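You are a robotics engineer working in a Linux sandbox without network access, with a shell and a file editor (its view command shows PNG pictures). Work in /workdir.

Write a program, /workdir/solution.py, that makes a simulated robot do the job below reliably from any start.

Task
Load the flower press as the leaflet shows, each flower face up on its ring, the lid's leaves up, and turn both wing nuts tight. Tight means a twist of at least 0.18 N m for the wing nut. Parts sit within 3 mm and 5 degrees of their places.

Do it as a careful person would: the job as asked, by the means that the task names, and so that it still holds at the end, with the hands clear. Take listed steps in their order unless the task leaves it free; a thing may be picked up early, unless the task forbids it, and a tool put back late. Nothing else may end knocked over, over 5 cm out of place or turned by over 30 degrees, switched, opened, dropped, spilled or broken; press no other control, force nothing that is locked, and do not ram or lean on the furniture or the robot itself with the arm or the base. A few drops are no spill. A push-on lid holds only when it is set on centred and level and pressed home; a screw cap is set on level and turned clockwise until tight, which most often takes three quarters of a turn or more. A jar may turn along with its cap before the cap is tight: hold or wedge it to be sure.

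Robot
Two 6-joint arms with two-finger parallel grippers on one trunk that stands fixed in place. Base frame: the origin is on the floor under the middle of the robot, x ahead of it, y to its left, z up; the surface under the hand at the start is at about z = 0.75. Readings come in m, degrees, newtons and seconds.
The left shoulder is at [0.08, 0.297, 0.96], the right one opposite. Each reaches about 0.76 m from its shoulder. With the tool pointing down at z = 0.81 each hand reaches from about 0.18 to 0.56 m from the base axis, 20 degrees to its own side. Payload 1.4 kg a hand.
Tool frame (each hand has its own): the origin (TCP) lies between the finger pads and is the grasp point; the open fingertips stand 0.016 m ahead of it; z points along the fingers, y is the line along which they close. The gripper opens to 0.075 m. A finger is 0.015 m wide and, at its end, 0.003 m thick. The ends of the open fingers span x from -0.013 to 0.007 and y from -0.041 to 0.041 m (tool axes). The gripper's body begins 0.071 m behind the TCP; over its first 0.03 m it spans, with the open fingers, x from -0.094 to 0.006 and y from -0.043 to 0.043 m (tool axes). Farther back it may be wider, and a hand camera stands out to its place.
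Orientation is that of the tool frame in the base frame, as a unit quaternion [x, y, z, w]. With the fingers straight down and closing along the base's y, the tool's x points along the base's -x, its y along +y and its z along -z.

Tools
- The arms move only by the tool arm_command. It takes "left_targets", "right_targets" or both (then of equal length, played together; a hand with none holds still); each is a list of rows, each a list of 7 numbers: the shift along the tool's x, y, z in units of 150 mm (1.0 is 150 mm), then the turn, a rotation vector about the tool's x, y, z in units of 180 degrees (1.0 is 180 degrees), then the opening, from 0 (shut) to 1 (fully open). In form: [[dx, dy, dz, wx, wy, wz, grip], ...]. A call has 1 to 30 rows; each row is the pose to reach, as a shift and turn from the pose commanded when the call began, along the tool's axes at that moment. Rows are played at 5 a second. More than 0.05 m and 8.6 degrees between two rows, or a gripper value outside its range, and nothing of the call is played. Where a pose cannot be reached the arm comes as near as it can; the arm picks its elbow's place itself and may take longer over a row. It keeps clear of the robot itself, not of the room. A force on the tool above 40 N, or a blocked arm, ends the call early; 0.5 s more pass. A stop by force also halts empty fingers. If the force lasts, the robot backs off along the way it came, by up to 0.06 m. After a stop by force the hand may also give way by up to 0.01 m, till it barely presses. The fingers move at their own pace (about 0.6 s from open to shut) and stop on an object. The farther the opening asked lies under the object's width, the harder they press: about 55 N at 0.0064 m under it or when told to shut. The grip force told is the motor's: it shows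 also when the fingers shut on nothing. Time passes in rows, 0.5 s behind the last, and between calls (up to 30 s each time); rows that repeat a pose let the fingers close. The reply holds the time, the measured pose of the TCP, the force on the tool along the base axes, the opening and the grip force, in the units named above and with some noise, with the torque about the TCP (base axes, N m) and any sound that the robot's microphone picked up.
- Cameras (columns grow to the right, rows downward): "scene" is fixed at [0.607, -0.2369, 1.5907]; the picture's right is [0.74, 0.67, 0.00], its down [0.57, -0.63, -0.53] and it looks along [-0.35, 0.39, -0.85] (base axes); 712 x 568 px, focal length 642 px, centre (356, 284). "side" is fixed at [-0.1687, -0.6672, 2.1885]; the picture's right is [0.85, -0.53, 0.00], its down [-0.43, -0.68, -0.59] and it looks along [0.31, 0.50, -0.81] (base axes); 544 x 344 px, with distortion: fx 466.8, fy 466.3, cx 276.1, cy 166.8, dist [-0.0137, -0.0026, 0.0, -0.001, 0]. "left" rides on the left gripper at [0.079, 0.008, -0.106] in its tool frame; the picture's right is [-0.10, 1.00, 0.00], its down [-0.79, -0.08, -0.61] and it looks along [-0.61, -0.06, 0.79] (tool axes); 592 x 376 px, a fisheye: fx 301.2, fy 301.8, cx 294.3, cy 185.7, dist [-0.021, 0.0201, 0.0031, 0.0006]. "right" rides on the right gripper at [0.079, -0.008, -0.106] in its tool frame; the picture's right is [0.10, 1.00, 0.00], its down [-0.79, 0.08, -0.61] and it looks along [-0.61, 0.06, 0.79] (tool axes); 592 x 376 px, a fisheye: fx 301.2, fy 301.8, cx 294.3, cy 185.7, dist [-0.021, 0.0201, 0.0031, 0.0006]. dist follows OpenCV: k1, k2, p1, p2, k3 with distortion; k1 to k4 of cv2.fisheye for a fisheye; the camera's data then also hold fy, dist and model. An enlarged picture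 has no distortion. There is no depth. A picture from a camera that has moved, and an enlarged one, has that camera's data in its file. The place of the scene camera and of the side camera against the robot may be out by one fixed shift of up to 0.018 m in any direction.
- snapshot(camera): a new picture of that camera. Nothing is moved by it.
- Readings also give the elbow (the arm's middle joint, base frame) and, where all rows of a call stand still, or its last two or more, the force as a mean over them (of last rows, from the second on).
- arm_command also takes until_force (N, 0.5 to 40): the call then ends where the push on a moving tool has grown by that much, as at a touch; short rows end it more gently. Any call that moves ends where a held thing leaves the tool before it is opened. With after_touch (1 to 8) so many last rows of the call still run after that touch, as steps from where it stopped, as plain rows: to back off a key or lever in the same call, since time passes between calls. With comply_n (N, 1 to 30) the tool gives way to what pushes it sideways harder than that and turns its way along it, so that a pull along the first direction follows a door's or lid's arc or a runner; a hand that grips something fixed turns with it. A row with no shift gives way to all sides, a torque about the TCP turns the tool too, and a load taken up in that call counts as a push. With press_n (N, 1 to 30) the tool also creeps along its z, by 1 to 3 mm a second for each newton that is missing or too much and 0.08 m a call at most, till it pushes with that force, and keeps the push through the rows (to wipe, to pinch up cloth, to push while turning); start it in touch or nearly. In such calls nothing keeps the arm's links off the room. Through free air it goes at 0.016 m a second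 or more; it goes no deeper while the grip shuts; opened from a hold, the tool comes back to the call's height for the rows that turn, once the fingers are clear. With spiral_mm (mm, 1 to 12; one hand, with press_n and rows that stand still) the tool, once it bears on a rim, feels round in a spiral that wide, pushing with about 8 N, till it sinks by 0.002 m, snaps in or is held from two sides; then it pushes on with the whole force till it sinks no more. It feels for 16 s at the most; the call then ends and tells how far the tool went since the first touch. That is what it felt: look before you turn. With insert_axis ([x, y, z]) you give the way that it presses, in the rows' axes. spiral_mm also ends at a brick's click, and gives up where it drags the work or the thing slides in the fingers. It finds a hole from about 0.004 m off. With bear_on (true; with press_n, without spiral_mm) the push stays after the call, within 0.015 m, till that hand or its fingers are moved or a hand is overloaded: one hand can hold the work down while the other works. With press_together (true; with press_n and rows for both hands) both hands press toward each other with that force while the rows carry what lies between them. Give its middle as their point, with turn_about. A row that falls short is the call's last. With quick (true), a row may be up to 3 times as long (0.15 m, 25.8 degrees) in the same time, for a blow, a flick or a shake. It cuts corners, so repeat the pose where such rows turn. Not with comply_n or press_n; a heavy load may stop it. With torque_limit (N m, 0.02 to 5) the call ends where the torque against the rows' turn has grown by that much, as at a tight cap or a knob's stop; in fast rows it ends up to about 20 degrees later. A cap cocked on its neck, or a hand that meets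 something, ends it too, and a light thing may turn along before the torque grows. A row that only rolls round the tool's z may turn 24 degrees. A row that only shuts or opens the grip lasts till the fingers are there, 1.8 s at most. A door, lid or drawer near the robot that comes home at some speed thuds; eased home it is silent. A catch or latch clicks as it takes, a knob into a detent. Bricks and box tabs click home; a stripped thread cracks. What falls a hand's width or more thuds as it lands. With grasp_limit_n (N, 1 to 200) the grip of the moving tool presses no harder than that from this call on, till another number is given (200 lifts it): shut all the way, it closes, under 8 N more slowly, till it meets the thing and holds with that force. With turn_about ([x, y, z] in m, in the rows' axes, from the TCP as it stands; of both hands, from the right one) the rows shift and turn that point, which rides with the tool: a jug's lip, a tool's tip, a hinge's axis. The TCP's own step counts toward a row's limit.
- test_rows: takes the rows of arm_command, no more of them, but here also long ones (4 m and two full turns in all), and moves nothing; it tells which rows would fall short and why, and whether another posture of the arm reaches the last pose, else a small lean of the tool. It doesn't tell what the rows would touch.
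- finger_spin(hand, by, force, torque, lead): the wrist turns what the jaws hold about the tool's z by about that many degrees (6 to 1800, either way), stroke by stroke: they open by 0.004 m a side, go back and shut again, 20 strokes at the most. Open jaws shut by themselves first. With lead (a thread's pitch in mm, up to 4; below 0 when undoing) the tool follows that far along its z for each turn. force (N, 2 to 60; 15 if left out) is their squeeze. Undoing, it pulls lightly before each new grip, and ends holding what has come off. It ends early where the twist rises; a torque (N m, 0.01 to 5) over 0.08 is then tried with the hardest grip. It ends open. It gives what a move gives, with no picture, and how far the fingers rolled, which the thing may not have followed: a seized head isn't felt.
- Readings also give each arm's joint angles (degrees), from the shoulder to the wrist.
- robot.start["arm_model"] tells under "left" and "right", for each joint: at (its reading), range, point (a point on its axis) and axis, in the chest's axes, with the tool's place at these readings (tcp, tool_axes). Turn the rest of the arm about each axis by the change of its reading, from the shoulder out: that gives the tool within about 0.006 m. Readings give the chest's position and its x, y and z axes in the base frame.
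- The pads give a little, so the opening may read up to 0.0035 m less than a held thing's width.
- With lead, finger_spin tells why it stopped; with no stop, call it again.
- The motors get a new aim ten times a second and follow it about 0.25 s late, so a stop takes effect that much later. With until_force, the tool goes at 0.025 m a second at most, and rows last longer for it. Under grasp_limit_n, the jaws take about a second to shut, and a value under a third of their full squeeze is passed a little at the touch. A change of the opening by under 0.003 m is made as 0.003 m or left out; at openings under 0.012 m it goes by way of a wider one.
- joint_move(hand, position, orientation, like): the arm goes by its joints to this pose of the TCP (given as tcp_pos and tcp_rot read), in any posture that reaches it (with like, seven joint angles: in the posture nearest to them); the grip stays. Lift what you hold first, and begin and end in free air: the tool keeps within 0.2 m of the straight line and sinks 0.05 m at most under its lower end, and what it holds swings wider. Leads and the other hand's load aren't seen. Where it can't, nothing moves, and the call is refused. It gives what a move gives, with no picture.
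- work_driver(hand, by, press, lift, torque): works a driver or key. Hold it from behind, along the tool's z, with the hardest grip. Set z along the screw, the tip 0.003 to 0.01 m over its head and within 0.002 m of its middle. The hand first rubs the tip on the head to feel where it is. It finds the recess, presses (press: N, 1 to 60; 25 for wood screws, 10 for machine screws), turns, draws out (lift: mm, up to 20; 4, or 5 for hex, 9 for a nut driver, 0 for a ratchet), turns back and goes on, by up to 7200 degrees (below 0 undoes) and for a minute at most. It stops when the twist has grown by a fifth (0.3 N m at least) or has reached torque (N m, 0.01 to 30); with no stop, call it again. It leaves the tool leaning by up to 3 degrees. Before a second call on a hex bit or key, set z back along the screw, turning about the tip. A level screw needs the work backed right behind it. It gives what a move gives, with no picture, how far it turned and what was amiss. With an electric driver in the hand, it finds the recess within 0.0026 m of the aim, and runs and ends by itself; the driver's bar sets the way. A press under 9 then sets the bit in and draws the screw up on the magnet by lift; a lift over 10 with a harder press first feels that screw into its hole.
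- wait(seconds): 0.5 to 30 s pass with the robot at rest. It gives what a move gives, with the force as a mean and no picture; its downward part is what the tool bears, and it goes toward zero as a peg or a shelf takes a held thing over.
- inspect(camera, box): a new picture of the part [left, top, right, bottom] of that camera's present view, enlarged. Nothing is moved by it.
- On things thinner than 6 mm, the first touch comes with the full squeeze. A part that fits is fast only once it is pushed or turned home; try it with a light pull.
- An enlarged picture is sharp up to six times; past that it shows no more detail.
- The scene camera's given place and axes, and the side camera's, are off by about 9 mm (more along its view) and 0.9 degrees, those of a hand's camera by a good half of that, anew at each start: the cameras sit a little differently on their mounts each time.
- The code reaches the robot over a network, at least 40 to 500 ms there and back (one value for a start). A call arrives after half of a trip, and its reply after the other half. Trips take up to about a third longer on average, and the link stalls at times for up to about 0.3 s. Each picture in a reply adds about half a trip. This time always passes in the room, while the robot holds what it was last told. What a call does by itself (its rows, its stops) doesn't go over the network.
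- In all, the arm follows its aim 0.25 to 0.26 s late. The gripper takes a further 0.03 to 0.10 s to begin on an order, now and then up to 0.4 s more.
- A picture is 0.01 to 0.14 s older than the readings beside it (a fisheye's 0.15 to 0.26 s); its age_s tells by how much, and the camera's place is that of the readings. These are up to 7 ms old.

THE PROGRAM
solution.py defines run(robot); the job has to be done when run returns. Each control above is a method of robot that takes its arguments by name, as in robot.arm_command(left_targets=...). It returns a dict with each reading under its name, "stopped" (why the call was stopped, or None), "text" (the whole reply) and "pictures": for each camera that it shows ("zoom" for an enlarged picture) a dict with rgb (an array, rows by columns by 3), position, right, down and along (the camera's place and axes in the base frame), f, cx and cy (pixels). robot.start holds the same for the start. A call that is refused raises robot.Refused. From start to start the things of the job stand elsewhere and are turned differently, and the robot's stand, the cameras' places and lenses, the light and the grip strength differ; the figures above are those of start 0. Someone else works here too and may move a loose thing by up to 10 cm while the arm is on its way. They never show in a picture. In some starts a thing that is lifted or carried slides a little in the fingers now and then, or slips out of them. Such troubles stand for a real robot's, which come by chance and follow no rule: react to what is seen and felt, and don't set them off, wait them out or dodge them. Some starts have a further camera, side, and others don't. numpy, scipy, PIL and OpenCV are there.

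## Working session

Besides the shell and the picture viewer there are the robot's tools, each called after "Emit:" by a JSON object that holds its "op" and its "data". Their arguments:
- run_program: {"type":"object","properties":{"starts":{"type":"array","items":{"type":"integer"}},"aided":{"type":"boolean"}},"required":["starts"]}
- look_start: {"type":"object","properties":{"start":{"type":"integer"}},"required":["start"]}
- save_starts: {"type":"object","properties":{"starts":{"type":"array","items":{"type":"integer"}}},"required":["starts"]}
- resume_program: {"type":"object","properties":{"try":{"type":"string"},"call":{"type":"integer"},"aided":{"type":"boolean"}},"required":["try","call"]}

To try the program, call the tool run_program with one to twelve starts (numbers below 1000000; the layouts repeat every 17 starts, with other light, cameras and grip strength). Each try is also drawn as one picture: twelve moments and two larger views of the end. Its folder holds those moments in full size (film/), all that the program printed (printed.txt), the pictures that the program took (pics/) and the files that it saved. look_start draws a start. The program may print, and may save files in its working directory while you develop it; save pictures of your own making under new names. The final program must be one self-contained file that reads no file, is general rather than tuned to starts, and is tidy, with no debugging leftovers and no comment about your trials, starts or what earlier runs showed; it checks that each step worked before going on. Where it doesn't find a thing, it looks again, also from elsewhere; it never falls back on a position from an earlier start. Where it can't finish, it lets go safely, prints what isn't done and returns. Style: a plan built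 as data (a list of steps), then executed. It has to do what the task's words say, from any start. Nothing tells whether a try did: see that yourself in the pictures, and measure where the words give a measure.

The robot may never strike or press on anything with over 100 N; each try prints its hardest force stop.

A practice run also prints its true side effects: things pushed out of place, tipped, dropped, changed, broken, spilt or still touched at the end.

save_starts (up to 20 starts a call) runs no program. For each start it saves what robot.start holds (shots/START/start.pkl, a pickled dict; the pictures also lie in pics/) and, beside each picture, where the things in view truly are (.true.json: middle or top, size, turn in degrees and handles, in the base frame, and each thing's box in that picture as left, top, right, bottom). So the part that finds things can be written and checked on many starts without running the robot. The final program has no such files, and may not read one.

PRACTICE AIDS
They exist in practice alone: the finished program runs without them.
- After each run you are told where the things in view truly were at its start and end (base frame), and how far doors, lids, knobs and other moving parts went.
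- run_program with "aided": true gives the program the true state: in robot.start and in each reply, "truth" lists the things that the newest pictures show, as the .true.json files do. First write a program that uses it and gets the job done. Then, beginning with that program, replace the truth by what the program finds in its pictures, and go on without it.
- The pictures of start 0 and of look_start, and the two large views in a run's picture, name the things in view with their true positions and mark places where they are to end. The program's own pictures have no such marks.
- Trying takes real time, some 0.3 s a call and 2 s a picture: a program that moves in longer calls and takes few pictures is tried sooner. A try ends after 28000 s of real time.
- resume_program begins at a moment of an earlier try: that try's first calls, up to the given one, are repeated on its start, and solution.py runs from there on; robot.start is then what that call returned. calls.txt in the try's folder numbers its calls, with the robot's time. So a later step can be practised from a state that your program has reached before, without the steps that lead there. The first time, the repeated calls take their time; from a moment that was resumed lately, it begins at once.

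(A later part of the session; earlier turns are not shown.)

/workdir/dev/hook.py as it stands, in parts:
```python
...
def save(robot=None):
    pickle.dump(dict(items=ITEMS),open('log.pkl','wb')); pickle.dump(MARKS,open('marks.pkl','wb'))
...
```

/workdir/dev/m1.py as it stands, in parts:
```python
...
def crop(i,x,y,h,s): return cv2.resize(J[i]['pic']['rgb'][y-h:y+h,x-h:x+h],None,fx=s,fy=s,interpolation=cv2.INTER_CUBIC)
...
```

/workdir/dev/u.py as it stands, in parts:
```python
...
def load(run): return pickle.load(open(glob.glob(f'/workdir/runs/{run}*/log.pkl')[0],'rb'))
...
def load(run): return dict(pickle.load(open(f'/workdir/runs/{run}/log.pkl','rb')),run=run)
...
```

View /workdir/runs/043_start127/film.png

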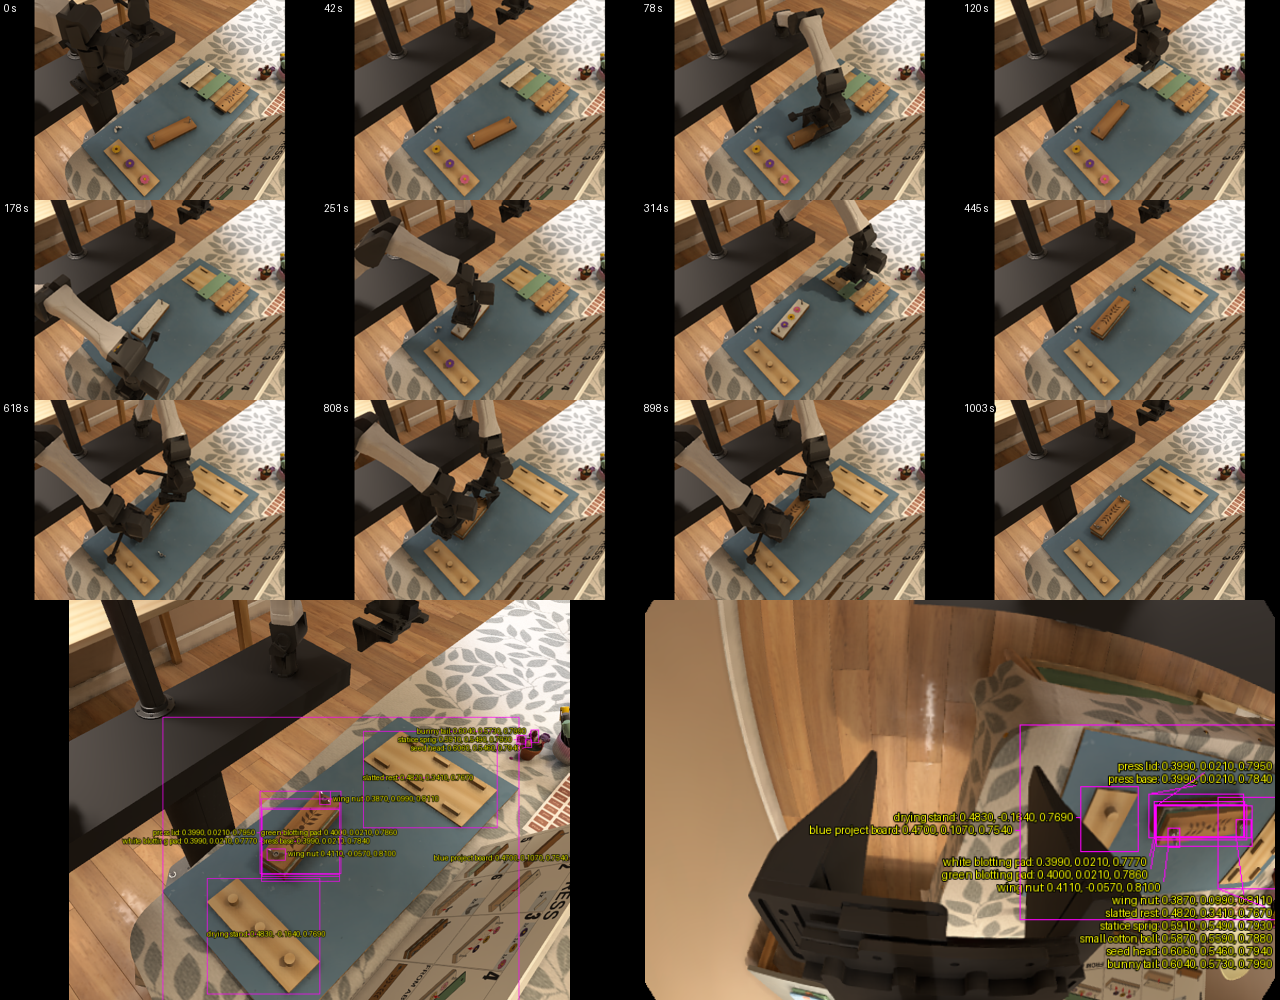

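View /workdir/runs/043_start118/film.png

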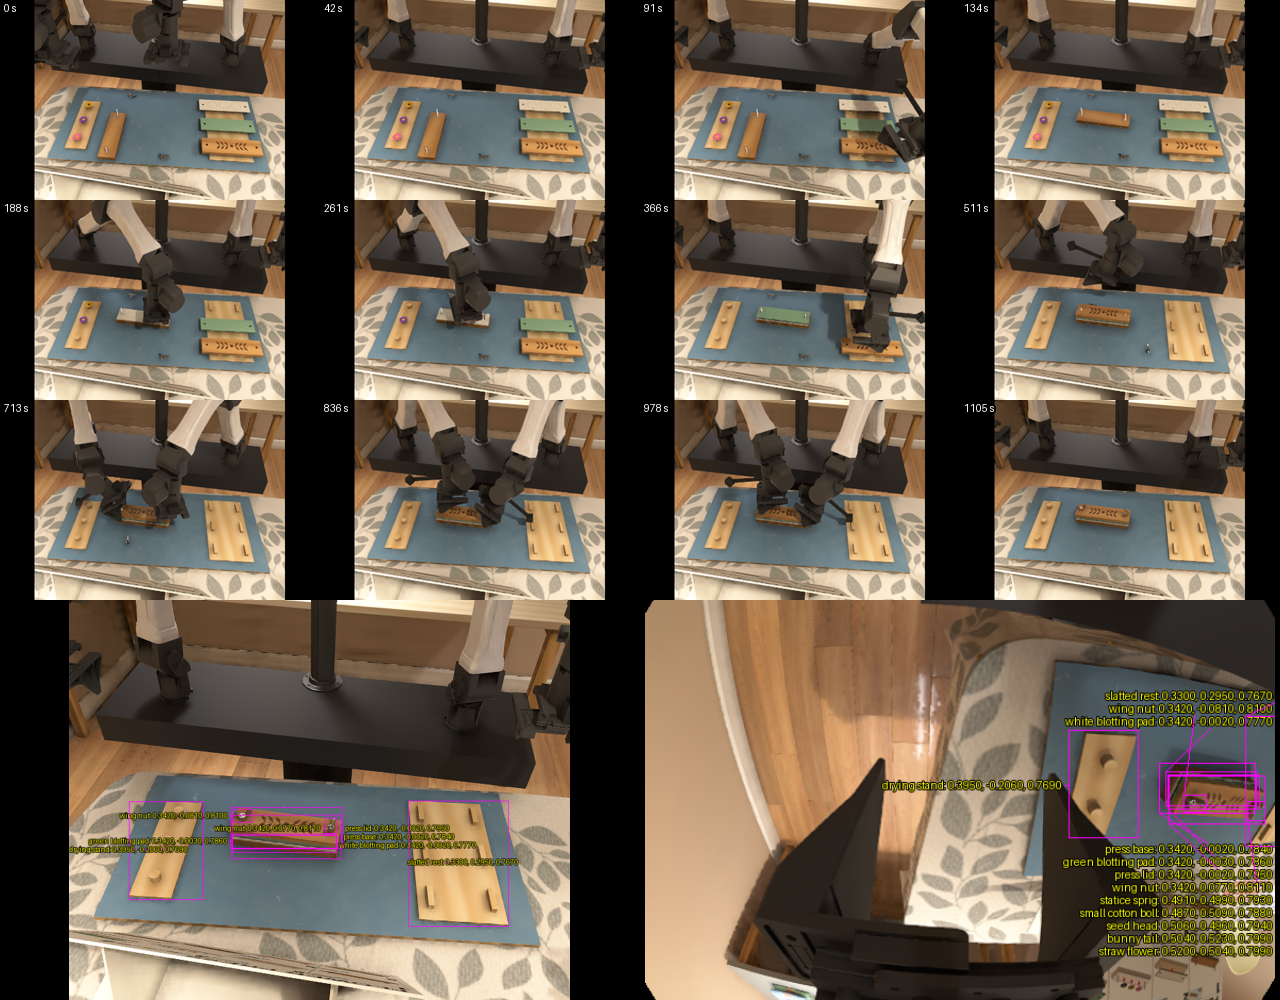

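```bash
cd /workdir && python3 -c "
from PIL import Image
im=Image.open('runs/043_start127/film/06_314s.png'); print(im.size)
w,h=im.size
im.crop((int(w*.33),int(h*.45),int(w*.58),int(h*.75))).resize((900,860),Image.LANCZOS).save('/tmp/flowers127.png')
"; for d in runs/043_start*; do echo "== $d  $(cmp -s $d/solution.py solution.py && echo same-program)"; grep -viE '^done' $d/printed.txt | cut -c1-170 | head -24; done
```

```text
(640, 400)
== runs/043_start112  same-program
Trouble (stand the left wing nut up): the fingers have missed the wing nut.
Trouble (screw on the right wing nut): the wing nut is not where it was.
Trouble (screw on the right wing nut): the fingers have missed the wing nut.
== runs/043_start114  same-program
Trouble (stand the right wing nut up): the wing nut does not sit well in the fingers.
== runs/043_start115  same-program
Trouble (stand the left wing nut up): the wing nut does not sit well in the fingers.
== runs/043_start116  same-program
Trouble (set the press within reach of both hands): the base has slipped out of the fingers.
Trouble (put on the lid, leaves up): the lid has slipped out of the fingers.
== runs/043_start118  same-program
Trouble (set the press within reach of both hands): the base is not where it was.
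Trouble (put on the green pad): the green pad has slipped out of the fingers.
Trouble (put on the lid, leaves up): the lid has slipped out of the fingers.
Trouble (stand the left wing nut up): the wing nut has slipped out of the fingers.
Trouble (stand the right wing nut up): the wing nut has slipped out of the fingers.
== runs/043_start119  same-program
== runs/043_start124  same-program
== runs/043_start125  same-program
Trouble (stand the left wing nut up): the wing nut does not sit well in the fingers.
== runs/043_start127  same-program
Trouble (put on the white pad, rings up): the white pad has slipped out of the fingers.
Trouble (lay the pink flower on its ring): the pink flower has slipped out of the fingers.
== runs/043_start128  same-program
Trouble (stand the left wing nut up): the wing nut has slipped out of the fingers.
== runs/043_start130  same-program
Trouble (stand the left wing nut up): the wing nut is not where it was.
Trouble (screw on the right wing nut): the wing nut is not where it was.
== runs/043_start137  same-program
Trouble (put on the lid, leaves up): the lid does not sit well in the fingers.
Trouble (stand the right wing nut up): the wing nut has slipped out of the fingers.
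```

View /tmp/flowers127.png

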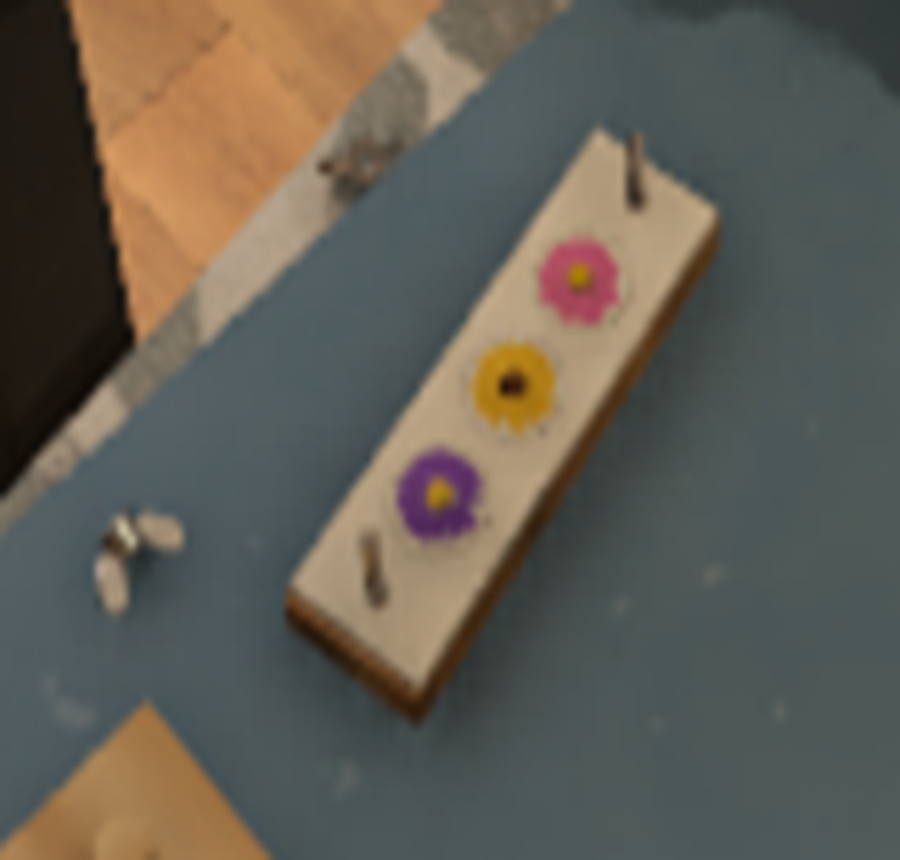

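```bash
cd /workdir && ls; ls start0/pics; ls shots | head -30; f=$(ls shots/*/pics/*scene*.true.json 2>/dev/null | head -1); [ -z "$f" ] && f=$(find shots -name '*scene*.true.json' | head -1); echo $f; python3 - <<E
import json,glob
fs=sorted(glob.glob('/workdir/shots/**/*scene*.true.json',recursive=True))
d=json.load(open(fs[0]))
print(json.dumps(d)[:3000])
E
ls runs/043_start127/pics | wc -l; grep -n -iE "snapshot|inspect" runs/043_start127/calls.txt | sed -n 1,80p | cut -c1-120
```

```text
build.sh
dev
mk.sh
pics
rep.sh
runs
shots
solution.py
src
start0
v
000_left.json
000_left.png
000_right.json
000_right.png
000_scene.json
000_scene.png
000_side.json
000_side.png
0
1
10
102
11
111
113
12
13
14
15
16
2
3
4
5
6
7
8
9
shots/0/pics/000_scene.true.json
{"time_s": 0.0, "things": [{"name": "press base", "centre": [0.292, 0.161, 0.784], "size": [0.19, 0.056, 0.05], "yaw": 164.0, "tilt": 0, "foot_top_z": [0.759, 0.808], "box": [346, 236, 447, 349]}, {"name": "white blotting pad", "centre": [0.286, 0.373, 0.777], "size": [0.186, 0.054, 0.005], "yaw": -91.0, "tilt": 0, "foot_top_z": [0.775, 0.78], "box": [427, 176, 524, 245]}, {"name": "green blotting pad", "centre": [0.381, 0.372, 0.777], "size": [0.186, 0.054, 0.005], "yaw": -91.0, "tilt": 0, "foot_top_z": [0.775, 0.78], "box": [475, 190, 573, 281]}, {"name": "press lid", "centre": [0.476, 0.37, 0.781], "size": [0.19, 0.056, 0.012], "yaw": -91.0, "tilt": 0, "foot_top_z": [0.775, 0.787], "box": [525, 218, 628, 320]}, {"name": "pink cosmos", "centre": [0.463, -0.135, 0.781], "size": [0.03, 0.03, 0.004], "yaw": -91.0, "tilt": 0, "foot_top_z": [0.779, 0.783], "box": [330, 508, 356, 535]}, {"name": "yellow daisy", "centre": [0.313, -0.132, 0.781], "size": [0.03, 0.03, 0.004], "yaw": -91.0, "tilt": 0, "foot_top_z": [0.779, 0.783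], "box": [247, 426, 270, 450]}, {"name": "purple aster", "centre": [0.388, -0.134, 0.781], "size": [0.03, 0.03, 0.004], "yaw": -91.0, "tilt": 0, "foot_top_z": [0.779, 0.783], "box": [287, 465, 312, 490]}, {"name": "wing nut", "centre": [0.466, 0.047, 0.764], "size": [0.034, 0.014, 0.02], "yaw": 68.0, "tilt": 112, "foot_top_z": [0.754, 0.774], "box": [427, 411, 451, 431]}, {"name": "wing nut", "centre": [0.496, 0.192, 0.764], "size": [0.034, 0.014, 0.02], "yaw": -67.0, "tilt": 112, "foot_top_z": [0.754, 0.774], "box": [510, 349, 527, 371]}, {"name": "slatted rest", "centre": [0.381, 0.372, 0.767], "size": [0.14, 0.27, 0.016], "yaw": -91.0, "tilt": 0, "foot_top_z": [0.759, 0.775], "box": [429, 183, 621, 320]}, {"name": "blue project board", "centre": [0.372, 0.137, 0.754], "size": [0.7, 0.34, 0.009], "yaw": -91.0, "tilt": 0, "foot_top_z": [0.75, 0.759], "box": [159, 147, 652, 568]}, {"name": "drying stand", "centre": [0.388, -0.134, 0.769], "size": [0.07, 0.22, 0.02], "yaw": -91.0, "tilt": 0, "foot_top_z": [0.759, 0.779], "box": [223, 406, 383, 567]}, {"name": "flower press leaflet", "centre": [0.665, 0.1, 0.883], "size": [0.42, 0.193, 0.265], "yaw": -90.0, "tilt": 0, "foot_top_z": [0.75, 1.015], "box": [425, 325, 712, 568]}, {"name": "statice sprig", "centre": [0.491, 0.599, 0.793], "size": [0.022, 0.016, 0.029], "yaw": 180.0, "tilt": 0, "foot_top_z": [0.779, 0.807], "box": [658, 171, 671, 183]}, {"name": "seed head", "centre": [0.507, 0.596, 0.794], "size": [0.014, 0.018, 0.031], "yaw": 180.0, "tilt": 0, "foot_top_z": [0.779, 0.809], "box": [669, 178, 679, 189]}, {"name": "small cotton boll", "centre": [0.487, 0.609, 0.788], "size": [0.024, 0.014, 0.019], "yaw": 180.0, "tilt": 0, "foot_top_z": [0.779, 0.798]}]}
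226
3:3 5.5 s inspect
5:5 15.4 s inspect
7:7 20.7 s inspect
10:10 28.8 s inspect
12:12 34.4 s inspect
14:14 38.4 s inspect
17:17 45.7 s inspect
20:20 57.7 s inspect
23:23 70.1 s inspect
33:33 89.2 s inspect
38:38 95.5 s inspect
41:41 101.9 s inspect
44:44 108.5 s inspect
50:50 117.1 s inspect
56:56 125.1 s inspect
58:58 130.4 s inspect
60:60 135.8 s inspect
66:66 144.5 s inspect
68:68 148.6 s inspect
70:70 153.8 s inspect
74:74 159.3 s inspect
78:78 164.6 s inspect
81:81 170.9 s inspect
93:93 193.2 s inspect
95:95 197.5 s inspect
105:105 213.3 s inspect
114:114 225.8 s inspect
118:118 234.1 s inspect
126:126 248.0 s inspect
137:137 263.0 s inspect
140:140 269.3 s inspect
147:147 281.5 s inspect
153:153 289.7 s inspect
160:160 298.7 s inspect
163:163 304.1 s inspect
164:164 304.4 s inspect
165:165 304.9 s inspect
166:166 305.3 s inspect
169:169 312.0 s inspect
177:177 323.4 s inspect
179:179 327.9 s inspect
181:181 333.1 s inspect
184:184 337.4 s inspect
188:188 342.2 s inspect
190:190 345.6 s inspect
195:195 352.5 s inspect
197:197 357.2 s inspect
199:199 362.6 s inspect
205:205 371.4 s inspect
209:209 376.2 s inspect
211:211 379.8 s inspect
216:216 387.6 s inspect
223:223 401.1 s inspect
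225:225 410.6 s inspect
230:230 418.2 s inspect
237:237 434.2 s inspect
240:240 447.6 s inspect
245:245 455.1 s inspect
252:252 468.9 s inspect
254:254 478.7 s inspect
259:259 486.6 s inspect
267:267 506.2 s inspect
270:270 520.1 s inspect
275:275 527.7 s inspect
278:278 534.5 s inspect
281:281 539.1 s inspect
282:282 539.4 s inspect
287:287 547.0 s inspect
291:291 558.2 s inspect
296:296 567.5 s inspect
302:302 579.5 s inspect
308:308 591.6 s inspect
314:314 604.0 s inspect
320:320 616.3 s inspect
326:326 628.8 s inspect
332:332 641.1 s inspect
338:338 653.6 s inspect
345:345 667.9 s inspect
352:352 677.9 s inspect
356:356 690.1 s inspect
```

```bash
cd /workdir && find . -iname '*leaf*' | head -20; grep -n -iE "flower" solution.py | cut -c1-170 | head -70
```

```text
1:"""Loads the flower press as its leaflet shows and turns both wing nuts tight.
868:class Flower(Thing):
870:        super().__init__(belief, f"{colour} flower", (0.03, 0.03, 0.004), colour)
964:        self.flowers = [Flower(belief, colour) for colour in HUES]
966:        self.things = [self.board, *self.plates, *self.flowers, *self.nuts]
1224:    def spot_flower(self, arm, picture, flower):
1225:        """Looks for a flower anywhere in the picture."""
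1228:        place = picture.rosette(to_camera @ level, flower.colour, 0.23, 0.39, 2 * MM)
1229:        flower.origin = None
1234:            height = (PEG_TOP if on_peg else floor) + flower.height
1235:            flower.put(pose(level[:3, :3] @ rz(90),
1237:            if not self.see_flower(arm, picture, flower):
1238:                flower.origin = None
1239:        return flower.known
1241:    def see_flower(self, arm, picture, flower):
1242:        """Confirms a flower within 0.012 m of where it is believed to be."""
1243:        face = inv(arm.camera) @ flower.pose @ shift(z=-PETALS)
1244:        place = picture.rosette(face, flower.colour, 0.034, 0.034, 0.4 * MM)
1250:            return unit(apply(self.relative(arm, flower, x), -PETALS * UP))[..., :2] - seen[:2]
1252:        flower.put(flower.pose, FLAT)
1253:        return self.belief.update(np.r_[arm.slot, flower.slot], miss, spread_of(0.002, 0.002))
1369:            for flower in self.flowers:
1370:                if not (flower.known or flower.loaded or flower in held):
1371:                    self.spot_flower(arm, picture, flower)
1420:        see = {Flower: self.see_flower, Nut: self.see_nut}.get(type(thing), self.see_plate)
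1430:        if isinstance(thing, Flower):
1605:    covered = [flower for flower in room.flowers if flower.loaded and base.cover is room.white]
1606:    seat = base.rise + max([flower.height for flower in covered], default=0)
1617:            without=[base, plate, room.board, *room.flowers, *room.arms], opening=0.068)
1648:    for flower in covered:
1649:        flower.origin = None
1653:def seat_of(room, flower):
1654:    """The pose that a flower has in the middle of its ring."""
1655:    along = RING * (room.flowers.index(flower) - 1)
1656:    return room.base.pose @ shift(along, 0, room.base.rise + flower.height)
1659:def see_on_ring(room, arm, flower):
1660:    """Looks closely at a laid flower. Returns its seat, found from the printed rings alone."""
1661:    pad, seat = room.base.pose @ shift(z=room.base.rise), seat_of(room, flower)
1667:    place = picture.rosette(seat @ shift(z=-PETALS), flower.colour, 0.034, 0.034, 0.4 * MM)
1670:        flower.lose()
1671:        raise Setback(f"the {flower.name} is not seen on its ring")
1672:    flower.put(arm.camera @ seat @ pose(p=place), FLAT)
1676:def centre_flower(room, arm, flower, seat):
1677:    """Lets the flower onto the pad, and again until it is seen in the middle of its ring.
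1682:        tool, pad = seat @ inv(arm.hold), seat[2, 3] - flower.height
1686:        seat = see_on_ring(room, arm, flower)
1687:        if norm(gap(seat, flower.pose)[:2]) < (1 + 0.1 * attempt) * MM:
1690:        arm.grasp(flower, GENTLE)
1693:    raise Setback(f"the {flower.name} does not stay in the middle of its ring")
1696:def lay_flower(room, flower):
1697:    """Lays a flower on its ring on the white pad."""
1698:    base, flower.loaded = room.base, False
1700:    room.locate(flower)
1701:    flip = pose(rz(0 if flower.pose[:3, 0] @ base.pose[:3, 0] > 0 else 180))
1704:        return shift(z=height) @ seat_of(room, flower) @ flip
1706:    underside = flower.pose[2, 3] - flower.height
1707:    touch = underside - room.floor_under(flower.middle) < 0.004
1709:    tools = sunk(hand(flower.middle, headings, tilts), flower.size[1],
1711:    placed = over(0.002) @ inv(flower.pose) @ tools
1716:            (tilts / 30) ** 2, -0.002, without=[flower, *room.arms], opening=(0.029, 0.044))
1720:        flower.lose()
1721:        raise Setback(f"neither hand can take the {flower.name}")
1722:    room.take(arm, flower, tools[best], GENTLE, flower.size[1], touch)
1726:    centre_flower(room, arm, flower, over(0))
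1727:    flower.loaded = True
1730:def check_flowers(room):
1731:    """Looks at all the flowers once more before they are covered, and lays strayed ones again."""
1734:    for flower in room.flowers:
1735:        if not (flower.loaded and flower.known):
1736:            lay_flower(room, flower)
```

```bash
cd /workdir; ls v | head -80; ls pics | head; ls runs/043_start127/pics | sed -n 1,100p | tr '\n' ' '; sed -n 1653,1745p solution.py
```

```text
a.png
all.txt
b.png
s0.png
s1.png
s2.png
000_left.json 000_left.png 000_right.json 000_right.png 000_scene.json 000_scene.png 000_side.json 000_side.png 004_zoom.json 004_zoom.png 007_zoom.json 007_zoom.png 010_zoom.json 010_zoom.png 014_zoom.json 014_zoom.png 017_zoom.json 017_zoom.png 019_zoom.json 019_zoom.png 023_zoom.json 023_zoom.png 027_zoom.json 027_zoom.png 031_zoom.json 031_zoom.png 044_zoom.json 044_zoom.png 050_zoom.json 050_zoom.png 054_zoom.json 054_zoom.png 058_zoom.json 058_zoom.png 065_zoom.json 065_zoom.png 072_zoom.json 072_zoom.png 075_zoom.json 075_zoom.png 077_zoom.json 077_zoom.png 084_zoom.json 084_zoom.png 087_zoom.json 087_zoom.png 089_zoom.json 089_zoom.png 094_zoom.json 094_zoom.png 098_zoom.json 098_zoom.png 102_zoom.json 102_zoom.png 116_zoom.json 116_zoom.png 118_zoom.json 118_zoom.png 130_zoom.json 130_zoom.png 140_zoom.json 140_zoom.png 144_zoom.json 144_zoom.png 153_zoom.json 153_zoom.png 165_zoom.json 165_zoom.png 169_zoom.json 169_zoom.png 177_zoom.json 177_zoom.png 183_zoom.json 183_zoom.png 191_zoom.json 191_zoom.png 194_zoom.json 194_zoom.png 195_zoom.json 195_zoom.png 196_zoom.json 196_zoom.png 197_zoom.json 197_zoom.png 200_zoom.json 200_zoom.png 209_zoom.json 209_zoom.png 211_zoom.json 211_zoom.png 214_zoom.json 214_zoom.png 217_zoom.json 217_zoom.png 221_zoom.json 221_zoom.png 223_zoom.json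 223_zoom.png 229_zoom.json 229_zoom.png def seat_of(room, flower):
    """The pose that a flower has in the middle of its ring."""
    along = RING * (room.flowers.index(flower) - 1)
    return room.base.pose @ shift(along, 0, room.base.rise + flower.height)


def see_on_ring(room, arm, flower):
    """Looks closely at a laid flower. Returns its seat, found from the printed rings alone."""
    pad, seat = room.base.pose @ shift(z=room.base.rise), seat_of(room, flower)
    picture = arm.picture(seat[:3, 3], 0.055)
    rings = max((Fit(picture, lambda eye: RINGS, inv(arm.camera) @ pad @ shift(*offset),
                     spread_of(*[2 * MM] * 3, 0.3, 0.3, 1), REACHES) for offset in NEARBY),
                key=lambda fit: fit.match)
    seat = rings.pose @ inv(pad) @ seat
    place = picture.rosette(seat @ shift(z=-PETALS), flower.colour, 0.034, 0.034, 0.4 * MM)
    if rings.match < 0.5 or place is None or norm(place) > 0.012:
        room.base.lose()
        flower.lose()
        raise Setback(f"the {flower.name} is not seen on its ring")
    flower.put(arm.camera @ seat @ pose(p=place), FLAT)
    return arm.camera @ seat


def centre_flower(room, arm, flower, seat):
    """Lets the flower onto the pad, and again until it is seen in the middle of its ring.

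    It is never moved sideways in touch with the pad, which would drag the press along.
    """
    for attempt in range(7):
        tool, pad = seat @ inv(arm.hold), seat[2, 3] - flower.height
        overhang = max(0, pad - apply(tool, fingertips(arm.width))[:, 2].min())
        arm.settle(shift(z=0.0035 + overhang) @ tool, 0.6 * MM, 1.2 * MM)
        arm.open_round(0.004)
        seat = see_on_ring(room, arm, flower)
        if norm(gap(seat, flower.pose)[:2]) < (1 + 0.1 * attempt) * MM:
            return arm.lift(HOVER + 0.01)
        arm.settle(sunk(arm.pose[None], arm.width, pad + MM, True)[0], 2 * MM, MM)
        arm.grasp(flower, GENTLE)
        arm.lift(0.007)
    arm.release()
    raise Setback(f"the {flower.name} does not stay in the middle of its ring")


def lay_flower(room, flower):
    """Lays a flower on its ring on the white pad."""
    base, flower.loaded = room.base, False
    room.locate(base)
    room.locate(flower)
    flip = pose(rz(0 if flower.pose[:3, 0] @ base.pose[:3, 0] > 0 else 180))

    def over(height):
        return shift(z=height) @ seat_of(room, flower) @ flip

    underside = flower.pose[2, 3] - flower.height
    touch = underside - room.floor_under(flower.middle) < 0.004
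    headings, tilts = grid(range(-180, 180, 15), range(-20, 41, 10))
    tools = sunk(hand(flower.middle, headings, tilts), flower.size[1],
                 underside + 0.5 * MM * (not touch), touch)
    placed = over(0.002) @ inv(flower.pose) @ tools
    options = []
    for arm in room.arms:
        best, total = room.choose(
            arm, [tools, shift(z=HOVER) @ tools, placed, shift(z=HOVER) @ placed],
            (tilts / 30) ** 2, -0.002, without=[flower, *room.arms], opening=(0.029, 0.044))
        options.append((total, arm, best))
    _, arm, best = min(options, key=lambda option: option[0])
    if best is None:
        flower.lose()
        raise Setback(f"neither hand can take the {flower.name}")
    room.take(arm, flower, tools[best], GENTLE, flower.size[1], touch)
    room.travel(arm, over(HOVER) @ inv(arm.hold))
    room.confirm(arm, base)
    arm.settle(over(0.009) @ inv(arm.hold), 1.5 * MM)
    centre_flower(room, arm, flower, over(0))
    flower.loaded = True


def check_flowers(room):
    """Looks at all the flowers once more before they are covered, and lays strayed ones again."""
    base, arm = room.base, room.right
    room.locate(base)
    for flower in room.flowers:
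        if not (flower.loaded and flower.known):
            lay_flower(room, flower)
    room.view(arm, base.middle, 0.2, yaw_of(base.pose) % 180 - 90)
    room.confirm(arm, base)
    for flower in room.flowers:
        flower.loaded = norm(gap(see_on_ring(room, arm, flower), flower.pose)[:2]) < 1.9 * MM
    if not all(flower.loaded for flower in room.flowers):
        raise Setback("a flower has strayed from its ring")


# ------------------------------------------------------------------------- standing the nuts up
```

```bash
cd /workdir && ls runs | head -8; ls runs/001*/pics | grep png | head -40; python3 - <<E
from PIL import Image
ims=[Image.open(f'runs/043_start127/pics/{n}_zoom.png').convert('RGB') for n in (194,195,196,197)]
print([i.size for i in ims])
W=Image.new('RGB',(1400,1000))
for k,i in enumerate(ims):
    i.thumbnail((700,500)); W.paste(i,((k%2)*700,(k//2)*500))
W.save('/tmp/rings127.png')
E
```

```text
002_start2
003_start0
004_start0
004_start17
005_start0
006_start0
007_start0
007_start16
[(592, 592), (592, 592), (592, 592), (592, 592)]ls: cannot access 'runs/001*/pics': No such file or directory
```

View /tmp/rings127.png

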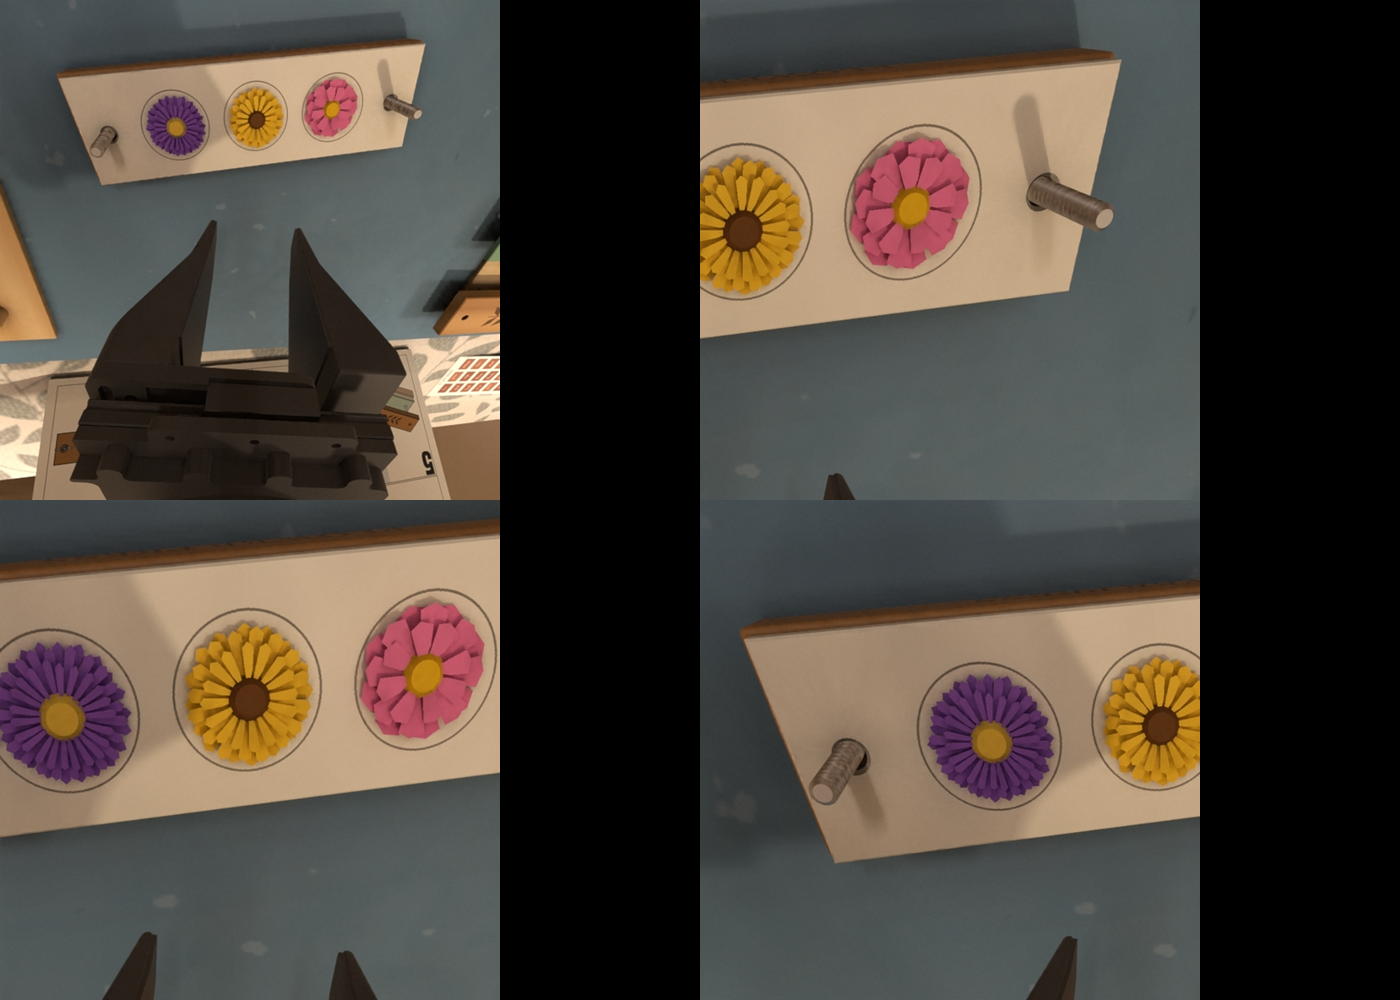

